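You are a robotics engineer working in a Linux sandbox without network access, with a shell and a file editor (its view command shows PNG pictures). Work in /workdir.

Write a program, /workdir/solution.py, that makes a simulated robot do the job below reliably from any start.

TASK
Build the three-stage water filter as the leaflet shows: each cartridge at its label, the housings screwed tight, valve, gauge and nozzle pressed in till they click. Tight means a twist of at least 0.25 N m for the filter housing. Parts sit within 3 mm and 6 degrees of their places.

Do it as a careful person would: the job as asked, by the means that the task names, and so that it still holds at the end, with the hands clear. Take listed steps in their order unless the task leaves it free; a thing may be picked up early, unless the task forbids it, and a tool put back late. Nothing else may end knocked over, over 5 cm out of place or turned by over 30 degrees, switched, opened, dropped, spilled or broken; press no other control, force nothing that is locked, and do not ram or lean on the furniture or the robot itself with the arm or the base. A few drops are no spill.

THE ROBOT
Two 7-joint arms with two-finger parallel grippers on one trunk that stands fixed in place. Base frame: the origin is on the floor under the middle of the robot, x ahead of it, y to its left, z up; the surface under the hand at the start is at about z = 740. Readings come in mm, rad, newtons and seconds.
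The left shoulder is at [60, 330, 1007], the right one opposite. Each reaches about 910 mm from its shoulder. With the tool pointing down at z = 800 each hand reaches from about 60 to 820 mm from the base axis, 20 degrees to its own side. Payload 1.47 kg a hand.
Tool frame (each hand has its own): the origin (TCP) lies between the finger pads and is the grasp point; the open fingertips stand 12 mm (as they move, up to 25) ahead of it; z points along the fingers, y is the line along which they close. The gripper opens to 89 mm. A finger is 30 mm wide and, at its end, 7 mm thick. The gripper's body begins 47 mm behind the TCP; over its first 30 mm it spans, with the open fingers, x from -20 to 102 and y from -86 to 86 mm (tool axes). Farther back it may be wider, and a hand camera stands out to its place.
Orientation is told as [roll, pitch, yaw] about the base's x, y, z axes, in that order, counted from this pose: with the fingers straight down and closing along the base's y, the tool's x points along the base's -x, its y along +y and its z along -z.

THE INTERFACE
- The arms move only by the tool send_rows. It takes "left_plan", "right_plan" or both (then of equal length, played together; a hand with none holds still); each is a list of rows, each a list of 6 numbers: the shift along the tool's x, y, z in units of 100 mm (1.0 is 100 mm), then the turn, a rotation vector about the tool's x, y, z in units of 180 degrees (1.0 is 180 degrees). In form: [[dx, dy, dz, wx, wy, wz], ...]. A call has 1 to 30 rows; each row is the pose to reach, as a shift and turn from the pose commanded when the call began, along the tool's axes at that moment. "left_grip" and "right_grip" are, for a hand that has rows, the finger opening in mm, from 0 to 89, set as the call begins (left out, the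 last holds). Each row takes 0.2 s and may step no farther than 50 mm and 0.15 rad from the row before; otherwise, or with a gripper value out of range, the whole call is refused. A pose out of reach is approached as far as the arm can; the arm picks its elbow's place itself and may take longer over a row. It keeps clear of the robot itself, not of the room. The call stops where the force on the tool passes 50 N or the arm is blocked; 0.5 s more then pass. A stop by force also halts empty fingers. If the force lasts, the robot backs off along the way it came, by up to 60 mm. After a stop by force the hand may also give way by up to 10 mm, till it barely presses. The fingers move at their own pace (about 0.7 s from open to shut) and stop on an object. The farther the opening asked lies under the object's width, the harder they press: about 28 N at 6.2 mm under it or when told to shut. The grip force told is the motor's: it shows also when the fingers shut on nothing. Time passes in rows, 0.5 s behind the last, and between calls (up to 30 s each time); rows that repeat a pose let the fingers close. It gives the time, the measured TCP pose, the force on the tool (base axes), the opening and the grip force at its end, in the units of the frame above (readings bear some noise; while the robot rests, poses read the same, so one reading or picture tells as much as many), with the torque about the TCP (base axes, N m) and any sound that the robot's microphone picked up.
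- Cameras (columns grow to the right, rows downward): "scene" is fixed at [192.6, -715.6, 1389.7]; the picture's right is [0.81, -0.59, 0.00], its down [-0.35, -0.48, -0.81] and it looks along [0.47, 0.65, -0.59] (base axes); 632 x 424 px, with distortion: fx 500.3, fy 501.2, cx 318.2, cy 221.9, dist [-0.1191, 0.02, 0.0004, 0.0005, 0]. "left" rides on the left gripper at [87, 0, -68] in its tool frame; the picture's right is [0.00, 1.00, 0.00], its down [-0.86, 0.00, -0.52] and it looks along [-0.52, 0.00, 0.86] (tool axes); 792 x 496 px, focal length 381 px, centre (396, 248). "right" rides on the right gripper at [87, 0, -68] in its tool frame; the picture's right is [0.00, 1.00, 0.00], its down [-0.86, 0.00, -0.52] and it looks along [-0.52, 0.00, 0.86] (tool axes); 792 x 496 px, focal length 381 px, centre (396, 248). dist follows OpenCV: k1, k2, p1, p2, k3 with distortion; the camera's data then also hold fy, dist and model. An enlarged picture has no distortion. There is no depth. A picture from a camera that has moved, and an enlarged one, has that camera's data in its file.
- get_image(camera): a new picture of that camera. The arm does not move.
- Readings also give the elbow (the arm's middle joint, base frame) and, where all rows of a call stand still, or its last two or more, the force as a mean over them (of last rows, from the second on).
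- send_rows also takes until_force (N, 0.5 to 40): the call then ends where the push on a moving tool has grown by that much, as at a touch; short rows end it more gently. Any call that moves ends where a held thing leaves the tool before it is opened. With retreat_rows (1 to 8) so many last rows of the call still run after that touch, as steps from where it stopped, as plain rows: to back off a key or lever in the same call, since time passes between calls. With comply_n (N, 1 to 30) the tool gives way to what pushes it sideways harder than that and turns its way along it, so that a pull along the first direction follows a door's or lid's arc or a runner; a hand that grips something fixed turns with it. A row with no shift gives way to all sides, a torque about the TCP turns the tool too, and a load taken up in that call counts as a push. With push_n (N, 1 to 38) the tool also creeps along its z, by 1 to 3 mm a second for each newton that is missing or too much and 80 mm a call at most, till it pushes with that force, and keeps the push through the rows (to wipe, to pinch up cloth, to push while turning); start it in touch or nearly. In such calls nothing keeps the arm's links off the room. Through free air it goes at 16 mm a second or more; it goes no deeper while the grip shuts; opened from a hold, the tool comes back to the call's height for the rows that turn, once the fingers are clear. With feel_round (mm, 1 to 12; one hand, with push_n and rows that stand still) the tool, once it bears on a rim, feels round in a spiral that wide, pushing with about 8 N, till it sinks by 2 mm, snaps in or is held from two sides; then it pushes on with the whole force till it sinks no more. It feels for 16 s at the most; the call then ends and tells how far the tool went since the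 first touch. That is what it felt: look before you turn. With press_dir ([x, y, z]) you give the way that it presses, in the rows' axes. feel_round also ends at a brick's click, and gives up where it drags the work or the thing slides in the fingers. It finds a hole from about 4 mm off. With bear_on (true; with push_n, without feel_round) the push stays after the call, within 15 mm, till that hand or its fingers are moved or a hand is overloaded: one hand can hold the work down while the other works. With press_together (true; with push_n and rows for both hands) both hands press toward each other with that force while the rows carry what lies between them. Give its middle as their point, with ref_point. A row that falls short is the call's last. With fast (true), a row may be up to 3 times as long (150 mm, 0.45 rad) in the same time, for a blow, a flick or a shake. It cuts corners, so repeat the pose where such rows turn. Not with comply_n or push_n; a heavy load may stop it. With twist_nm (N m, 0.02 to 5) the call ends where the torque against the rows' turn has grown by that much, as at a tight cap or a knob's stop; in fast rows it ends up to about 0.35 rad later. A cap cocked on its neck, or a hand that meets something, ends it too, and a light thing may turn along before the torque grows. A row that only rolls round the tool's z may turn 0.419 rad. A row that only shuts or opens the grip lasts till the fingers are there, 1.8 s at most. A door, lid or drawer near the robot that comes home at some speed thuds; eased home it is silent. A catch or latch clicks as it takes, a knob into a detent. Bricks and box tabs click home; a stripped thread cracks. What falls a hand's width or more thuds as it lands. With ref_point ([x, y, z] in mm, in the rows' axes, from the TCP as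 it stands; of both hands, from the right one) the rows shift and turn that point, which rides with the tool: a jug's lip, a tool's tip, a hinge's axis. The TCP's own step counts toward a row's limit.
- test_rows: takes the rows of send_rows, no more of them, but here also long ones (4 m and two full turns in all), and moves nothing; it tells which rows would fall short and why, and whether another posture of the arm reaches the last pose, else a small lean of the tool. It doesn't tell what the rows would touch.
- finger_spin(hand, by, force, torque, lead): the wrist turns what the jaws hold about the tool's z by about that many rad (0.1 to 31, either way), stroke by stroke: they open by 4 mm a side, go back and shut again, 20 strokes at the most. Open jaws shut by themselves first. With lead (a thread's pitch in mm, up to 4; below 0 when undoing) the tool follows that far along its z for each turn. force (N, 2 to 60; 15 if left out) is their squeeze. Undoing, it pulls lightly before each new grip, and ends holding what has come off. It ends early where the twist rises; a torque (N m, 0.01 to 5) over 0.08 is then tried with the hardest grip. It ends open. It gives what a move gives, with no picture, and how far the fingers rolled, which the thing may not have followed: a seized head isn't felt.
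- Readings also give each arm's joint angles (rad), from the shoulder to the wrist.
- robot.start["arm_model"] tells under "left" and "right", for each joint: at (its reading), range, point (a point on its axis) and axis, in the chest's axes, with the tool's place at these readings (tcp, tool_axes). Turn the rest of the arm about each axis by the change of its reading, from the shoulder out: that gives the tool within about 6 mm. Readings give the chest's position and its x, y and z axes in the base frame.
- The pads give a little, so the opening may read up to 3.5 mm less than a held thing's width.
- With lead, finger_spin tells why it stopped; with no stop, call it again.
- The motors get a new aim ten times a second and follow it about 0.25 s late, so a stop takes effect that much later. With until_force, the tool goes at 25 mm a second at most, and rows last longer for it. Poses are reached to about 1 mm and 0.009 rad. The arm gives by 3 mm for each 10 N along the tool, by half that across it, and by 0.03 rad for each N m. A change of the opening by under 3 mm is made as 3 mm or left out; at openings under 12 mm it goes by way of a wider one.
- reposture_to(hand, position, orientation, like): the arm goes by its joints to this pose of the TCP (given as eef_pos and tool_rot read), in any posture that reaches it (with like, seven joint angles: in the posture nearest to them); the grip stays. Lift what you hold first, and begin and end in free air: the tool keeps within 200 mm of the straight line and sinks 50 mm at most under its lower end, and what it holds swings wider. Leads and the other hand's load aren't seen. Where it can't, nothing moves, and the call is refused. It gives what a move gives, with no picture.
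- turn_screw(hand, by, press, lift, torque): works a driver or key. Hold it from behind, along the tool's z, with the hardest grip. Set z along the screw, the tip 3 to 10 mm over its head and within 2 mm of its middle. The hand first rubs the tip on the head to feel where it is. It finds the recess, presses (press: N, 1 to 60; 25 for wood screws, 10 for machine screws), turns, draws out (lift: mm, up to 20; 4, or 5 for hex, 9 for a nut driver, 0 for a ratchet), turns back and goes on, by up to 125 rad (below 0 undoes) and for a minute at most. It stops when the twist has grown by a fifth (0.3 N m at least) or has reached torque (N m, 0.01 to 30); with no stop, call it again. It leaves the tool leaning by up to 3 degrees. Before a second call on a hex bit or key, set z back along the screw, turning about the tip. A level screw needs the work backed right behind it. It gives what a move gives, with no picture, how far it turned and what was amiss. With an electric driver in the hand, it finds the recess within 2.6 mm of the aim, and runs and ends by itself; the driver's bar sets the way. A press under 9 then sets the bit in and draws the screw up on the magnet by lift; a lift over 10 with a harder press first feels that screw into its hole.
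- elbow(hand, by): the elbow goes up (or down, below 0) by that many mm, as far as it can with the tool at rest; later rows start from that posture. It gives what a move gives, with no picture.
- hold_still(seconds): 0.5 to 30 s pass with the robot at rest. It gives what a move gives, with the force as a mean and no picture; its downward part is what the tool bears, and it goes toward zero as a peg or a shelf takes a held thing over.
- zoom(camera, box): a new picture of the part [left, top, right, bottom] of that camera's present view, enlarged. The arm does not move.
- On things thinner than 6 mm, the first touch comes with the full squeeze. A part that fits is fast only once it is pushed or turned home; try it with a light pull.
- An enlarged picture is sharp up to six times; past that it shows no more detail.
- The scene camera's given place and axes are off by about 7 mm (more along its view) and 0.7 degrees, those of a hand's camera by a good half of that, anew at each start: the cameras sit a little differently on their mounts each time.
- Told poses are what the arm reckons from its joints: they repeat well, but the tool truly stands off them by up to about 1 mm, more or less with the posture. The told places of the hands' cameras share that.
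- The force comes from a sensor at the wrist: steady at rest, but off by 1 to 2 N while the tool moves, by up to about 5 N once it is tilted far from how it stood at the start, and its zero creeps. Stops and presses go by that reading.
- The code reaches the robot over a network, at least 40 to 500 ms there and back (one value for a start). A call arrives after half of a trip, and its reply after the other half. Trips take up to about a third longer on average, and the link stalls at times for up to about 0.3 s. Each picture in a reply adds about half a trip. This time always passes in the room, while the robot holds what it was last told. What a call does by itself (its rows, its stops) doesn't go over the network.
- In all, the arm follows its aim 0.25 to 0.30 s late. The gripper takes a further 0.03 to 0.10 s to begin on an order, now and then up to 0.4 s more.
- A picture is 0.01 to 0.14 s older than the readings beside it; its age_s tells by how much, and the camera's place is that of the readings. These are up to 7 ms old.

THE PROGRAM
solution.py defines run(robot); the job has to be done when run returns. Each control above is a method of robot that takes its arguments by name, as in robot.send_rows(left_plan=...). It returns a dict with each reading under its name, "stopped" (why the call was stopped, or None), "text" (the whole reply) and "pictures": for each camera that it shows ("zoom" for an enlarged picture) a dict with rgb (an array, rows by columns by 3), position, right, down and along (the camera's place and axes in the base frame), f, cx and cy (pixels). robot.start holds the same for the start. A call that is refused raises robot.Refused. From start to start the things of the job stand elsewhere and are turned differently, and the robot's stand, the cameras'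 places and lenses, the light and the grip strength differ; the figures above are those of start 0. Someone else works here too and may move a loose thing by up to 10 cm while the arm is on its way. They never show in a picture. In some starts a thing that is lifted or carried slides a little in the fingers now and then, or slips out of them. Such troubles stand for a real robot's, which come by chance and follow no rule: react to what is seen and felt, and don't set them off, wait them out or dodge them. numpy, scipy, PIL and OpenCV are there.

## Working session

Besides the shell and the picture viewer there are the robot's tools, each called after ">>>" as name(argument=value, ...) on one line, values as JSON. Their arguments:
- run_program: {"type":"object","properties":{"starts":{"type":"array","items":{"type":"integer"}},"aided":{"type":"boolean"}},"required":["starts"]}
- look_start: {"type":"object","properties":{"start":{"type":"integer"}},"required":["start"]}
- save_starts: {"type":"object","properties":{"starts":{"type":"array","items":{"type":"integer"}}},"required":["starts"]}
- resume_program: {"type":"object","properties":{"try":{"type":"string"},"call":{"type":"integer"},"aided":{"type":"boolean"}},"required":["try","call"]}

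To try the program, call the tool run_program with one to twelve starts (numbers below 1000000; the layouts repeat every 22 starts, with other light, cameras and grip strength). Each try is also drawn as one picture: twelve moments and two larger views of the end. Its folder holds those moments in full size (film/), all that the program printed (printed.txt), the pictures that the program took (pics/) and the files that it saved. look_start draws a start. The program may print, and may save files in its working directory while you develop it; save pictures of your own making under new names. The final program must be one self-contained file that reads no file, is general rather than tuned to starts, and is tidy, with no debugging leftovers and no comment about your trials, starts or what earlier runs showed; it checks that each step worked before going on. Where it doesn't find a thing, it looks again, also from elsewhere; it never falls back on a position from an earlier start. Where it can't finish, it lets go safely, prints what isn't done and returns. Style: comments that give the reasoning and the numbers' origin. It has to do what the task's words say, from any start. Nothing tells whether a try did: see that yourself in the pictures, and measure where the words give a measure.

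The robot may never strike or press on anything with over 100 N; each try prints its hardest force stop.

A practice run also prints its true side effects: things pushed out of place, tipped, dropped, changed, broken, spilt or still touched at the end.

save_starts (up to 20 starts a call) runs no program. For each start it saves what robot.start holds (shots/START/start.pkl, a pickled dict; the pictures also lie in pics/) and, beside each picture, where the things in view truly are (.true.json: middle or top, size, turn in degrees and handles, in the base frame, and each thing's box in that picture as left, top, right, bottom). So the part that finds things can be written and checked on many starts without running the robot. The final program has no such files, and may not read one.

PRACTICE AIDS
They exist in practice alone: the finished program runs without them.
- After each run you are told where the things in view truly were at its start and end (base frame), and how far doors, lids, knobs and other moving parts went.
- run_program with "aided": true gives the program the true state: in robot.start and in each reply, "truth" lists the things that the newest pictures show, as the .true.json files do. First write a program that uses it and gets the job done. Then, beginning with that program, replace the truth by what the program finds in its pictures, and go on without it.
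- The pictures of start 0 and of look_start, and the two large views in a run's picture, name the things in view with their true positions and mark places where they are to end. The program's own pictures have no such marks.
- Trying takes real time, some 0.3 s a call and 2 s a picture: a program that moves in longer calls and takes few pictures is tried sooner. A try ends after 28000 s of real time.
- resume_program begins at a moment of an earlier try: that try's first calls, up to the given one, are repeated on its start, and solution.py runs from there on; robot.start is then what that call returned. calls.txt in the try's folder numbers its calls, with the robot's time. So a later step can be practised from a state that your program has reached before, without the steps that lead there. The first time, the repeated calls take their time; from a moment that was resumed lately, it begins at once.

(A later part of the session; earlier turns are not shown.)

```bash
cd /workdir && ls && ls dev src && wc -l src/*.py && cat src/p1_geom.py src/p2_models.py
```

```text
data
dev
pics
runs
shots
solution.py
src
start0
v
dev:
ba.py
build.py
e1.py
e2.py
e3.py
e4.py
e5.py
e6.py
e7.py
kin0.py
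lg.sh
lib.py
lib0.py
p0.pkl
p1.pkl
pv.py
ringlib.py
sheet.py
shim.py
show.py
t1.py
t10.py
t11.py
t12.py
t13.py
t14.py
t15.py
t16.py
t17.py
t18.py
t2.py
t3.py
t4.py
t5.py
t6.py
t7.py
t8.py
t9.py
tab.py
x1.py
xlib.py

src:
p1_geom.py
p2_models.py
p3_kin.py
p4_vision.py
p5_arm.py
p6_plan.py
p7_job.py
   221 src/p1_geom.py
   233 src/p2_models.py
    90 src/p3_kin.py
   351 src/p4_vision.py
   157 src/p5_arm.py
   292 src/p6_plan.py
   733 src/p7_job.py
  2077 total
import collections
import functools
import heapq
import itertools
import math
import re

import cv2
import numpy as np
from scipy.ndimage import grey_dilation
from scipy.spatial.transform import Rotation

# ---------------------------------------------------------------------------
# Poses. A pose is a 4 x 4 matrix; lengths are in mm, angles in rad.
# ---------------------------------------------------------------------------

UP = np.array([0.0, 0.0, 1.0])
rad = math.radians


def pose(rotation=None, position=(0, 0, 0)):
    result = np.eye(4)
    if rotation is not None:
        result[:3, :3] = rotation
    result[:3, 3] = position
    return result


def shift(x=0.0, y=0.0, z=0.0):
    return pose(None, (x, y, z))


def turn(x=0.0, y=0.0, z=0.0):
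    """The pose that turns by the rotation vector (x, y, z)."""
    return pose(Rotation.from_rotvec((x, y, z)).as_matrix())


def inverse(p):
    return pose(p[:3, :3].T, -p[:3, :3].T @ p[:3, 3])


def apply(p, points):
    return np.asarray(points) @ p[:3, :3].T + p[:3, 3]


def unit(v):
    return v / np.maximum(np.linalg.norm(v, axis=-1, keepdims=True), 1e-9)


def rotation_vector(p):
    return Rotation.from_matrix(p[:3, :3]).as_rotvec()


def wrap(angle):
    return (angle + math.pi) % (2 * math.pi) - math.pi


def yaw_of(p):
    return math.atan2(p[1, 0], p[0, 0])


def tilt_of(p):
    """How far the z axis of a pose leans from the vertical."""
    return math.acos(np.clip(p[2, 2], -1, 1))


def along(origin, z_axis):
    """Some pose whose z axis is the given one."""
    z = unit(np.asarray(z_axis, float))
    x = unit(np.cross((0, 1, 0) if abs(z[1]) < 0.9 else (1, 0, 0), z))
    return pose(np.column_stack([x, np.cross(z, x), z]), origin)


# ---------------------------------------------------------------------------
# Solids. Each can tell its edges as seen from a point, which lines of sight it
# blocks, and how far points are from it. The same models thus serve for finding
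# things in pictures and for keeping the arms off them.
# ---------------------------------------------------------------------------

NO_EDGE = np.zeros((0, 3)), np.zeros((0, 3))
SKIN = 0.2  # solids shrink by this for sight tests, or they would hide their own edges


def slab(start, direction, low, high):
    """The stretch of start + t * direction that lies between low and high."""
    direction = np.where(np.abs(direction) < 1e-9, 1e-9, direction)
    a, b = (low - start) / direction, (high - start) / direction
    return np.minimum(a, b), np.maximum(a, b)


def line_points(a, b, step):
    count = max(1, int(np.linalg.norm(b - a) / step))
    share = (np.arange(count)[:, None] + 0.5) / count
    return a + share * (b - a), np.tile(unit(b - a), (count, 1))


class Rod:
    """A cylinder or cone from a to b, maybe with a bore. Smooth joints show no rims."""

    def __init__(self, a, b, radius, end_radius=None, bore=0.0, colour=None, clear=False, rims=True):
        a, b = (np.array((0, 0, e) if np.isscalar(e) else e, float) for e in (a, b))
        self.frame = along(a, b - a)
        self.back = inverse(self.frame)
        self.length = np.linalg.norm(b - a)
        self.radii = (radius, radius if end_radius is None else end_radius)
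        self.bore, self.colour, self.clear, self.rims = bore, colour, clear, rims
        self.middle = (a + b) / 2

    def edges(self, eye, step):
        eye = apply(self.back, eye)
        pieces = [NO_EDGE]
        for z, outer in zip((0, self.length), self.radii) if self.rims else ():
            for r in (outer, self.bore) if self.bore else (outer,):
                angles = np.linspace(0, 2 * math.pi, max(8, int(2 * math.pi * r / step)), False)
                c, s = np.cos(angles), np.sin(angles)
                pieces.append((np.column_stack([r * c, r * s, z + 0 * c]),
                               np.column_stack([-s, c, 0 * c])))
        # The two flanks lie where the lines of sight just touch the mantle.
        r0, r1 = self.radii
        touch = (r0 + (r1 - r0) * eye[2] / self.length) / max(math.hypot(*eye[:2]), 1e-6)
        if abs(touch) < 1:
            for side in (-1, 1):
                angle = math.atan2(eye[1], eye[0]) + side * math.acos(touch)
                out = np.array([math.cos(angle), math.sin(angle), 0])
                pieces.append(line_points(r0 * out, r1 * out + self.length * UP, step))
        points, tangents = (np.vstack(p) for p in zip(*pieces))
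        return apply(self.frame, points), tangents @ self.frame[:3, :3].T

    def skin(self, step):
        """Points spread over the mantle and both ends."""
        outer = max(self.radii)
        rings = [(np.interp(z, (0, self.length), self.radii), z) for z in spread(0, self.length, step)]
        rings += [(r, z) for r in spread(self.bore, outer, step) for z in (0, self.length)]
        return apply(self.frame, [(r * math.cos(a), r * math.sin(a), z) for r, z in rings
                                  for a in spread(0, 2 * math.pi, step / r)])

    def hides(self, points, eye):
        start = apply(self.back, points)
        ray = apply(self.back, eye) - start
        a = np.maximum((ray[:, :2] ** 2).sum(1), 1e-9)
        nearest = -(start[:, :2] * ray[:, :2]).sum(1) / a
        miss = (start[:, :2] ** 2).sum(1) - a * nearest ** 2

        def within(radius):
            half = np.sqrt(np.maximum(radius ** 2 - miss, 0) / a)
            return nearest - half, nearest + half

        enter, leave = slab(start[:, 2], ray[:, 2], SKIN, self.length - SKIN)
        first, last = within(min(self.radii) - SKIN)
        enter, leave = np.maximum(np.maximum(enter, first), 0), np.minimum(np.minimum(leave, last), 1)
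        hidden = enter < leave
        if self.bore:
            first, last = within(self.bore + SKIN)
            hidden &= (enter < first) | (leave > last)
        return hidden

    def distance(self, points):
        local = apply(self.back, points)
        radial = np.hypot(local[..., 0], local[..., 1]) - max(self.radii)
        axial = np.abs(local[..., 2] - self.length / 2) - self.length / 2
        return (np.hypot(np.maximum(radial, 0), np.maximum(axial, 0))
                + np.minimum(np.maximum(radial, axial), 0))


class Block:
    """A box between two corners, given in the axes of `frame`."""

    def __init__(self, low, high, colour=None, frame=np.eye(4)):
        low, high = np.array(low, float), np.array(high, float)
        self.frame = frame @ shift(*(low + high) / 2)
        self.back = inverse(self.frame)
        self.half = np.abs(high - low) / 2
        self.colour, self.clear = colour, False
        self.middle = self.frame[:3, 3]

    def edges(self, eye, step):
        pieces = []
        for axis, sign_a, sign_b in itertools.product(range(3), (-1, 1), (-1, 1)):
            if self.half[axis] > 1:
                pieces.append(line_points(*(np.roll((end, sign_a, sign_b), axis) * self.half
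                                            for end in (-1, 1)), step))
        points, tangents = (np.vstack(p) for p in zip(*pieces))
        return apply(self.frame, points), tangents @ self.frame[:3, :3].T

    def skin(self, step):
        points = []
        for axis in range(3):
            lines = [(-h, h) if i == axis else spread(-h, h, step) for i, h in enumerate(self.half)]
            points += itertools.product(*lines)
        return apply(self.frame, points)

    def hides(self, points, eye):
        start = apply(self.back, points)
        enter, leave = slab(start, apply(self.back, eye) - start, SKIN - self.half, self.half - SKIN)
        return (np.maximum(enter.max(1), 0) < np.minimum(leave.min(1), 1)) & (self.half.min() > SKIN)

    def distance(self, points):
        excess = np.abs(apply(self.back, points)) - self.half
        return np.linalg.norm(np.maximum(excess, 0), axis=-1) + np.minimum(excess.max(-1), 0)


def spread(low, high, step):
    """The middles of equal cells, about `step` wide, between low and high."""
    count = max(1, round((high - low) / step))
    return low + (np.arange(count) + 0.5) * (high - low) / count


def hidden_by(solids, points, eye):
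    hidden = np.zeros(len(points), bool)
    for solid in solids:
        if not solid.clear:
            hidden |= solid.hides(points, eye)
    return hidden


def visible_edges(solids, eye, step):
    """Points on the edges that are seen from `eye`, and their directions."""
    points, tangents = (np.vstack(p) for p in zip(*(s.edges(eye, step) for s in solids)))
    seen = ~hidden_by(solids, points, eye)
    return points[seen], tangents[seen]


# ---------------------------------------------------------------------------
# The things of the job, with sizes measured in calibrated pictures. A part's z
# axis points up once it is fitted, and its origin is then its lowest point.
# ---------------------------------------------------------------------------

TABLE = 740.0


class Kind:
    """The shape of a thing, and the ways in which it can rest on a level top.

    `telling` are the colours by which it is looked for. A rest is a pose on the plane
    z = 0 and the turn about the vertical after which it looks the same (0: any turn).
    `holds` are the heights on its axis at which it may be gripped, the best first.
    `details` are solids whose edges show only from near by.
    `spots` name the points at which a colour shows that is not that of a whole solid.
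    """

    def __init__(self, name, solids, telling, rests, holds=(), details=(), **spots):
        self.name, self.solids, self.telling, self.rests, self.holds = name, solids, telling, rests, holds
        self.details, self.spots = list(details), spots
        self.reversible = any(period == math.pi for _, period in rests)  # both ends are alike
        self.one_sided = any(period and rest[2, 2] > 0.9 for rest, period in rests)  # its turn about its axis shows
        self.fine = np.vstack([s.skin(2 if holds else 4) for s in solids])  # to judge grips by
        self.top = self.fine[:, 2].max()
        self.middle = (self.fine.min(0) + self.fine.max(0)) / 2
        self.radius = np.linalg.norm(self.fine - self.middle, axis=1).max() + 2
        skins = [s.skin(np.clip(self.radius / 12, 2.5, 10)) for s in solids]
        self.skin = np.vstack(skins)
        self.colours = np.concatenate([[s.colour or ""] * len(p) for s, p in zip(solids, skins)])

    def propped(self):
        """Rough poses in which a fallen part may lean on other things, or lie on top of them."""
        if self.radius > 60:
            return []
        flat = self.top < 10
        tilts = (20, 45, 70) if flat else (30, 55, 72) if self.reversible else (55, 72, 108, 125)
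        leaning = [turn(y=rad(tilt)) @ turn(z=roll) for tilt in tilts for roll in ((1.6, -1.6) if self.one_sided else (0,))]
        level = [rest for rest, _ in self.rests[:2]]
        poses = [(where, 0) for where in leaning] + [(where, height) for where in level for height in (22, 30, 44)]
        poses += [(where, 30) for where in leaning if flat or abs(where[2, 2]) < 0.4]
        return [shift(*-apply(where, self.middle)[:2], height - apply(where, self.fine)[:, 2].min()) @ where for where, height in poses]

    def marks(self, where):
        """For each telling colour, some of the points at which it shows."""
        return {colour: apply(where, points) for colour, points in self.own_marks(*np.round(4 * where[2, :3])).items()}

    @functools.lru_cache(None)
    def own_marks(self, *up):
        """Only faces that look upward count, as the others lie in shade. "Busy" stands for sharp
        contrasts, which show all over a small thing."""
        above, below = (np.min([s.distance(self.skin + lift * unit(np.array(up))) for s in self.solids if not s.clear], 0)
                        for lift in (1.5, -1.5))
        lit = (above > 0.7) & (below < -0.7)
        marks = {colour: self.skin if colour == "busy" else self.skin[lit & (self.colours == colour)]
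                 for colour in self.telling}
        return {colour: np.random.default_rng(0).permutation(points)[:40]
                for colour, points in {**marks, **self.spots}.items() if len(points) > 5}


class Thing:
    """One thing of some kind, where it is believed to be."""

    def __init__(self, kind, where):
        self.kind, self.pose = kind, where
        self.fitted = False
        self.doubted = False  # it seemed gone once

    @property
    def middle(self):
        return apply(self.pose, self.kind.middle)

    @property
    def skin(self):
        return apply(self.pose, self.kind.skin)

    def hides(self, points, eye):
        rays = unit(points - eye)
        if not (np.linalg.norm(np.cross(rays, self.middle - eye), axis=1) < self.kind.radius).any():
            return np.zeros(len(points), bool)
        back = inverse(self.pose)
        return hidden_by(self.kind.solids, apply(back, points), apply(back, eye))

    def distance(self, points):
        local = apply(inverse(self.pose), points)
        return np.min([s.distance(local) for s in self.kind.solids], axis=0)


def standing(period=0.0, height=0.0):
    return shift(z=height), period


def lying(radius, centre, roll=0.0, period=2 * math.pi):
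    """On its side; at roll 0 the thing's x axis points down."""
    return shift(z=radius) @ turn(y=math.pi / 2) @ turn(z=roll) @ shift(z=-centre), period


def peg(x, y, low, high, radius, **options):
    return Rod((x, y, low), (x, y, high), radius, **options)


# The manifold's x axis runs from IN to OUT, and its labels lie toward -y.
DECK, BOSS_TOP, PORT_TOP = 30.0, 44.0, 46.0
BOSSES = (-88.0, 0.0, 88.0)
VALVE_PORT, GAUGE_PORT, NOZZLE_PORT = (-168.0, -28.0), (-168.0, 32.0), (168.0, 0.0)
LABELS = [Block((x - 33, -54, DECK), (x + 33, -36, DECK)) for x in BOSSES]
MANIFOLD = Kind(
    "manifold",
    [Block((-198, -59, 0), (198, 59, DECK), "blue"), *LABELS,
     *(peg(x, 0, DECK, BOSS_TOP, 21.7, bore=6.8, colour="blue") for x in BOSSES),
     *(peg(x, y, DECK, PORT_TOP, 11, bore=bore, colour="white")
       for (x, y), bore in ((VALVE_PORT, 5.2), (GAUGE_PORT, 4.2), (NOZZLE_PORT, 6.2))),
     *(Block((end * 198, -14, 0), (end * 222, 14, 3)) for end in (-1, 1))],
    ("blue", "white"), [standing(2 * math.pi)])

# The leaflet leans back by 30 degrees over its foot plate. It is told by its six blue drawings.
BOARD = shift(y=-93, z=4) @ turn(x=rad(60))
DRAWINGS = [(-131, 42), (0, 59), (134, 64), (-127, 199), (0, 170), (140, 170)]
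LEAFLET = Kind(
    "leaflet", [Block((-210, 0, -3), (210, 300, 0), frame=BOARD), Block((-210, -93, 0), (210, 96, 4))],
    (), [standing(2 * math.pi)],
    blue=apply(BOARD, [(x + dx, y, 0) for x, y in DRAWINGS for dx in (-35, 0, 35)]))

# The holder and the two blocks lie along their z axes, so that they are gripped like rods.
POSTS, POST_TOP, PEG_TOP, PEG_RADIUS = (-90.0, 0.0, 90.0), 18.0, 21.0, 21.0
HOLDER = Kind(
    "seal holder",
    [Block((-125, -30, 0), (125, 30, 6), "wood"),
     *(peg(x, 0, 6, POST_TOP, 25.5, colour="wood") for x in POSTS),
     *(peg(x, 0, POST_TOP, PEG_TOP, PEG_RADIUS, colour="wood") for x in POSTS)],
    ("wood",), [standing(math.pi)])
TUBE_BLOCK = Kind(
    "tube block", [Block((-15, -24, -74), (15, 24, 74), "wood")],
    ("wood",), [lying(15, 0, period=math.pi)], holds=(0, -25, 25, -55, 55))
FITTING_BLOCK = Kind(
    "fitting block", [Block((-11, -24, -89), (11, 24, 89), "wood")],
    ("wood",), [lying(11, 0, period=math.pi)], holds=(0, -30, 30, -55, 55, -75, 75))

RING_BORE, RING_RADIUS, RING_HEIGHT = 23.1, 28.0, 4.0
RING = Kind("seal ring", [Rod(0, RING_HEIGHT, RING_RADIUS, bore=RING_BORE, colour="red")],
            ("red",), [standing(height=POST_TOP), standing(), standing(height=DECK)])
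TUBE = Kind("core tube", [Rod(0, 88, 6.5, bore=5, colour="dark")],
            ("busy", "dark"), [lying(6.5, 44, period=math.pi)], holds=(78, 64, 44),
            details=[Rod(z - 0.5, z + 0.5, 6.5) for z in range(18, 73, 6)])  # its slots
CARTRIDGES = {
    colour: Kind(name, [Rod(low, high, radius, bore=7.3, colour=colour, rims=radius == 19)
                        for low, high, radius in ((0, 5, 19), (5, 67, 18.5), (67, 72, 19))],
                 (colour, "busy") if colour == "dark" else (colour,), [standing(), lying(19, 36, period=math.pi)], holds=(58, 46, 34))
    for colour, name in (("white", "sediment cartridge"), ("dark", "carbon cartridge"),
                         ("orange", "resin cartridge"))}
HOUSING = Kind(
    "filter housing",
    [Rod(0, 14, 27, bore=22.7, colour="blue"), Rod(14, 87, 25.9, clear=True, rims=False),
     Rod(87, 94, 25.9, 21, clear=True, rims=False)],
    ("blue",), [lying(27, 47), standing(), (shift(z=94) @ turn(x=math.pi), 0.0)], holds=(62, 48, 74, 34))

# The fittings' stems go 14 mm into a port or into the block, whose holes end 8 mm over the table.
STEM, IN_BLOCK = 14.0, 8.0


def barrel(low, high, radius, colour=None):
    """A turned piece of a fitting, with a chamfer of a fifth of its radius at each end."""
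    cut = radius / 5
    return [Rod(low, low + cut, radius - cut, radius, colour=colour), Rod(high - cut, high, radius, radius - cut, colour=colour),
            Rod(low + cut, high - cut, radius, colour=colour, rims=False)]


VALVE = Kind(
    "inlet valve",
    [*barrel(0, 17, 5, "white"), *barrel(STEM, 54, 9.5, "white"), *barrel(52, 64, 6),
     Rod((9, 0, 34), (12.6, 0, 34), 5), Block((12.6, -3.3, 21.3), (16.7, 3.3, 46.7), "red")],
    ("white", "red"),
    [*(lying(9.5, 34, rad(roll)) for roll in (72, -72, 130, -130, 180)), standing(2 * math.pi, IN_BLOCK)],
    holds=(38, 46, 30, 20))
NEEDLE = rad(-135)  # where the dial's zero lies
GAUGE = Kind(
    "pressure gauge",
    [*barrel(0, 16, 4), Rod(STEM, 26, 7.2, colour="brass"), Rod(26, 43.5, 19, colour="dark"), Rod(43.5, 44, 18, colour="white")],
    ("dark", "white", "brass", "busy"),
    [standing(), standing(height=IN_BLOCK), lying(19, 35), (shift(z=44) @ turn(x=math.pi), 0.0)],
    holds=(42, 36))
SPOUT = [(0, 0, 48), (0, 0, 68), (3.3, 0, 74), (10, 0, 77), (19, 0, 77), (24.5, 0, 74.5), (26, 0, 70), (26, 0, 64.5)]
NOZZLE = Kind(
    "outlet nozzle",
    [*barrel(0, 17, 6), *barrel(STEM, 48, 9.5),
     *(Rod(a, b, 3.8, rims=False) for a, b in zip(SPOUT, SPOUT[1:]))],
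    (),
    [lying(9.5, 34, rad(78)), lying(9.5, 34, rad(-78)), standing(2 * math.pi, IN_BLOCK)],
    holds=(33, 40, 26, 18), gleam=[(0, 0, z) for z in range(3, 68, 5)] + SPOUT[1:] * 2)

# The places that hold parts ready: for a kind, what holds it, and its poses in that thing's frame.
SEATS = {TUBE: (TUBE_BLOCK, [shift(9, 0, z) @ turn(y=-math.pi / 2) for z in (-50, 0, 50)])}


# ---------------------------------------------------------------------------
# The hand, in the tool frame. Each finger rides on a 55 mm parallel link, so its
# tip moves ahead as it closes.
# ---------------------------------------------------------------------------

WIDEST = 89.0
PAD = 15.0  # half the width of a finger
CAMERA = shift(86.5, 0, -67.7) @ turn(y=-rad(31.2))  # z is its line of sight


def link_angle(opening):
    return math.asin((35.5 - (WIDEST - opening) / 2) / 55)


def fingertip(opening):
    """How far the fingertips stand ahead of the TCP."""
    return 55 * math.cos(link_angle(opening)) - 30


@functools.lru_cache(None)
def fingers(opening):
    tip, swing = fingertip(opening), link_angle(WIDEST) - link_angle(opening)
    elbow = np.array([35, -91]) + np.array([46, 17]) * math.cos(swing) + np.array([-17, 46]) * math.sin(swing)
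    solids = []
    for side in (-1, 1):
        pad, joint = side * opening / 2, (0, side * elbow[0], elbow[1])
        knuckle, link = (pad + side * 11, tip - 46), (0, pad + side * 26, tip - 61)
        solids += [Block((-PAD - 1, pad, tip - 44), (PAD + 1, pad + side * 7, tip)),
                   Block((-12, pad + side * 7, tip - 40), (12, pad + side * 13, tip - 11)),
                   Rod((-14, *knuckle), (14, *knuckle), 8), Rod((0, *knuckle), link, 9),
                   Rod(link, joint, 7), Rod(joint, (0, side * 35, -91), 7)]
    return solids


PALM = [Block((-25, -52, -95), (25, 52, -48)), Block((-36, -50, -150), (36, 50, -95)),
        Block((-58, -15, -125), (-33, 15, -86)), Rod(-270, -150, 42),
        Rod((35, 0, -128), (85, 0, -95), 8), Block((-14, -14, -26), (14, 14, 0), frame=CAMERA)]
```

```bash
cd /workdir && cat src/p3_kin.py src/p5_arm.py
```

```text
# ---------------------------------------------------------------------------
# The arms: kinematics, and the commands of the robot in base-frame poses.
# ---------------------------------------------------------------------------

TOOL_DOWN = np.diag([-1.0, 1.0, -1.0])  # the tool's axes where roll, pitch and yaw read zero
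JOINT_RESERVE = 0.1    # plans stay this far from the joints' ends, to leave room for corrections
LEAST_EASE = 0.1       # reached with the elbow some 10 mm short of its full stretch
WRIST_BEND = (-1.2, 2.3)  # joint 6: beyond these the hand folds onto the forearm
WILLING = np.array([1, 1, 0.3, 1, 0.6, 1, 1])  # joint 3 swings the elbow aside, so it is spared


def axis_turns(axis, angles):
    """Rotation matrices about one axis, by Rodrigues' formula."""
    x, y, z = axis
    k = np.array([[0, -z, y], [z, 0, -x], [-y, x, 0]])
    return np.eye(3) + np.sin(angles)[:, None, None] * k + (1 - np.cos(angles))[:, None, None] * (k @ k)


class Chain:
    """The kinematics of one arm, for many postures at once."""

    def __init__(self, model, chest):
        self.zero, self.limits = np.array(model["at"]), np.array(model["range"])
        self.points = apply(chest, model["point"])
        self.axes = unit(np.array(model["axis"]) @ chest[:3, :3].T)
        self.tool = chest @ pose(Rotation.from_matrix(np.array(model["tool_axes"]).T).as_matrix(), model["tcp"])
        self.shoulder = self.points[0]

    def forward(self, joints):
        """The tool's poses, and a point on and the direction of each joint's axis."""
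        joints = np.atleast_2d(joints)
        frames = np.tile(np.eye(4), (len(joints), 1, 1))
        points, axes = [], []
        for i, (point, axis) in enumerate(zip(self.points, self.axes)):
            points.append(frames[:, :3, :3] @ point + frames[:, :3, 3])
            axes.append(frames[:, :3, :3] @ axis)
            frames[:, :3, :3] = frames[:, :3, :3] @ axis_turns(axis, joints[:, i] - self.zero[i])
            frames[:, :3, 3] = points[-1] - frames[:, :3, :3] @ point
        return frames @ self.tool, np.stack(points, 1), np.stack(axes, 1)

    def slopes(self, joints):
        """The tool's poses and how each joint moves it; 300 mm weigh as much as one radian."""
        tools, points, axes = self.forward(joints)
        return tools, np.concatenate([np.cross(axes, tools[:, None, :3, 3] - points) / 300, axes], 2)

    def solve(self, targets, seeds=None):
        """Postures for tool poses, and which of them are fit for use."""
        targets = np.reshape(targets, (-1, 4, 4))
        joints = self.first_guess(targets) if seeds is None else np.array(np.broadcast_to(seeds, (len(targets), 7)))
        busy = np.arange(len(targets))
        for _ in range(30):
            tools, slopes = self.slopes(joints[busy])
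            error = np.hstack([(targets[busy, :3, 3] - tools[:, :3, 3]) / 300, Rotation.from_matrix(
                targets[busy, :3, :3] @ tools[:, :3, :3].transpose(0, 2, 1)).as_rotvec()])
            far = np.linalg.norm(error, axis=1) > 1e-3
            busy = busy[far]
            if not len(busy):
                break
            slopes = slopes[far] * WILLING[:, None]
            step = WILLING * np.linalg.solve(slopes @ slopes.transpose(0, 2, 1) + 1e-3 * np.eye(7),
                                             slopes @ error[far, :, None])[..., 0]
            joints[busy] += step / np.maximum(1, np.abs(step).max(1, keepdims=True) / 0.4)
            joints[busy, 3] = np.maximum(joints[busy, 3], 0.4)
        if seeds is None:
            joints[:, 6] = wrap(joints[:, 6])
        good = ((joints > self.limits[:, 0] + JOINT_RESERVE) & (joints < self.limits[:, 1] - JOINT_RESERVE)).all(1)
        good &= (joints[:, 5] > WRIST_BEND[0]) & (joints[:, 5] < WRIST_BEND[1])
        good &= self.ease(joints) > LEAST_EASE
        good[busy] = False
        return joints, good

    def first_guess(self, targets):
        """The elbow straight above the line from shoulder to wrist, far from the table."""
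        wrist = targets[:, :3, 3] - 250 * targets[:, :3, 2] - self.shoulder
        joints = np.tile([0, 0.3, 0, 1.5, 0, 1.2, 0], (len(targets), 1)).astype(float)
        joints[:, 0] = np.arctan2(wrist[:, 1], wrist[:, 0]) * self.axes[0, 2]
        # The last joint only rolls the tool, so it is set at once and not searched for.
        tools, _, axes = self.forward(joints)
        joints[:, 6] = np.arctan2((np.cross(tools[:, :3, 0], targets[:, :3, 0]) * axes[:, 6]).sum(1),
                                  (tools[:, :3, 0] * targets[:, :3, 0]).sum(1))
        return joints

    def can_roll(self, joints, angle):
        """Whether the last joint has the range to turn a hanging tool so far about the vertical."""
        rolled = joints[6] + angle * self.forward(joints)[2][0, 6, 2]
        return self.limits[6, 0] + JOINT_RESERVE < rolled < self.limits[6, 1] - JOINT_RESERVE

    def ease(self, joints):
        """How readily the tool moves in its hardest direction: zero in a singular posture."""
        return np.linalg.svd(self.slopes(joints)[1], compute_uv=False)[:, -1]


# ---------------------------------------------------------------------------
# Moving.
# ---------------------------------------------------------------------------

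GIVE = (0.3, 0.8)  # mm by which the arm yields to each newton, from stiff postures to soft ones
STRIDE = np.array([1, 1, 1, 1, 0.7, 0.7, 0.4])  # stages of a swing for each radian that a joint goes


class Trouble(Exception):
    """A step went otherwise than planned; maybe a thing was lost. The job looks again and tries anew."""

    def __init__(self, reason, lost=None):
        super().__init__(reason)
        self.lost = lost


class Refusal(Trouble):
    """The robot would not make a move, and has not stirred."""


def raised(where, height):
    return shift(z=height) @ where


def apart(a, b):
    return np.linalg.norm(a[:3, 3] - b[:3, 3])


def twisted(a, b):
    return np.linalg.norm(rotation_vector(inverse(a) @ b))


def partway(a, b, share):
    way = inverse(a) @ b
    return a @ shift(*share * way[:3, 3]) @ turn(*share * rotation_vector(way))


class Arm:
    """One arm, with its latest readings and what it holds."""

    def __init__(self, robot, name):
        self.robot, self.name = robot, name
        start = robot.start
        chest = pose(Rotation.from_matrix(np.transpose(start["chest axes"])).as_matrix(), start["chest position"])
        self.chain = Chain(start["arm_model"][name], chest)
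        self.side = 1 if name == "left" else -1
        self.mounting = np.eye(4)          # how the camera truly sits, against how it is told to
        self.load, self.held = None, None  # the thing in the fingers, and its pose in the tool frame
        self.clicks = 0
        self.read(start)
        self.aim = self.pose               # the commanded pose, from which rows are counted

    def read(self, reply):
        def reading(name):
            return np.array(reply[f"{self.name}_{name}"], float)

        self.pose = pose(Rotation.from_euler("xyz", reading("tool_rot")).as_matrix() @ TOOL_DOWN, reading("eef_pos"))
        self.joints, self.force = reading("joint angles"), reading("wrist_force")
        self.opening = float(reading("grip_width"))
        if self.load:
            self.load.pose = self.pose @ self.held

    def call(self, control, aim, **arguments):
        """Calls a control that should leave the tool commanded to `aim`. Says why it stopped, if it did."""
        try:
            reply = getattr(self.robot, control)(**arguments)
        except self.robot.Refused as refusal:
            raise Refusal(f"a move was refused ({refusal})") from None
        self.read(reply)
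        self.clicks += bool(re.search("heard.*(snap|click)", reply["text"]))
        stopped = reply["stopped"] or ""
        short = aim is not None and "out of reach" in reply["text"] and apart(self.pose, aim) > 2
        if aim is not None and "on the row's line" in stopped and apart(self.aim, aim) > 0.1:
            way = (aim - self.aim)[:3, 3]
            aim = partway(self.aim, aim, (self.pose - self.aim)[:3, 3] @ way / (way @ way))
        elif aim is None or stopped or short:
            aim = self.pose
        self.aim = aim
        if self.load and ("left the tool" in stopped or self.opening < 2):
            thing, self.load = self.load, None
            raise Trouble(f"the {thing.kind.name} left the fingers", thing)
        if "passed its limit" in stopped or "blocked" in stopped:
            raise Trouble(stopped)
        if short:
            raise Trouble(f"the {self.name} arm falls short of its goal")
        return stopped

    def follow(self, poses, grip=None, **options):
        """Goes through some poses, one row each."""
        steps = [inverse(self.aim) @ p for p in poses]
        options[self.name + "_plan"] = [[*(s[:3, 3] / 100).tolist(), *(rotation_vector(s) / math.pi).tolist()] for s in steps]
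        if grip is not None:
            options[self.name + "_grip"] = float(grip)
        return self.call("send_rows", None if "push_n" in options else poses[-1], **options)

    def line(self, target, step=25.0, **options):
        """Goes straight to a pose, by `step` mm a row (a row takes 0.2 s)."""
        start, stopped = self.aim, ""
        count = math.ceil(max(apart(start, target) / step, twisted(start, target) / 0.12) - 0.02)
        for first in range(0, count, 30):
            stopped = stopped or self.follow([partway(start, target, (i + 1) / count)
                                              for i in range(first, min(first + 30, count))], **options)
        return stopped

    def settle(self, target):
        """Goes to a pose in free air. Friction in the joints leaves up to 0.8 mm; more is taken up."""
        self.line(target, 10)
        if apart(self.pose, target) > 0.9:
            self.aim = partway(self.aim, self.pose, 0.7)
            self.line(target)

    def touch(self, target, force, step=1.2):
        """Goes straight toward a pose till it is held up, and says whether it was. A stop comes
        0.25 s late, in which rows of 1.2 mm add 5 N. As the force reads off while the arm moves,
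        a stop counts only if it comes twice at the same place."""
        for again in range(6):
            before = self.pose
            if not self.line(target, step, until_force=force):
                return again > 0 and apart(self.pose, before) < 0.8
            if again and apart(self.pose, before) < 0.8:
                break
        return True

    def press(self, most, depth):
        """Presses straight down, 4 N more at a time, till there is a click, the force is `most` or
        the tool has sunk by `depth`; then eases off. Under load the arm gives sideways too, which
        would cock a part in its hole. So each step aims off by the give that the readings show."""
        straight, idle, clicks, push = self.pose, self.force[2], self.clicks, 0
        for _ in range(25):
            if self.clicks > clicks or push > most - 1 or straight[2, 3] - self.pose[2, 3] > depth:
                break
            more = min(4, most - push)
            ahead = 1 + more / max(push, 6)
            give, tip = (self.pose - self.aim)[:3, 3], rotation_vector(self.pose @ inverse(self.aim))
            aim = pose((turn(*-ahead * tip[:2]) @ straight)[:3, :3], straight[:3, 3] - ahead * give)
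            aim[2, 3] = self.aim[2, 3] - more * np.clip(give[2] / max(push, 1), *GIVE)
            self.follow([aim])
            push = self.force[2] - idle
        self.line(raised(straight, self.pose[2, 3] - straight[2, 3]))

    def grip(self, opening):
        self.follow([self.aim], np.clip(opening, 0, WIDEST))

    def swing(self, joints):
        """Goes by the joints to a posture, in stages so short that the arm keeps to the planned way."""
        for stage in np.linspace(self.joints, joints, 2 + int(np.abs((joints - self.joints) * STRIDE).max()))[1:]:
            tool = self.chain.forward(stage)[0][0]
            try:
                self.call("reposture_to", tool, hand=self.name, position=tool[:3, 3].tolist(), like=stage.tolist(),
                          orientation=Rotation.from_matrix(tool[:3, :3] @ TOOL_DOWN).as_euler("xyz").tolist())
            except Refusal:
                self.line(tool)

    def picture(self):
        return View(self.robot.get_image(camera=self.name)["pictures"][self.name], self)
```

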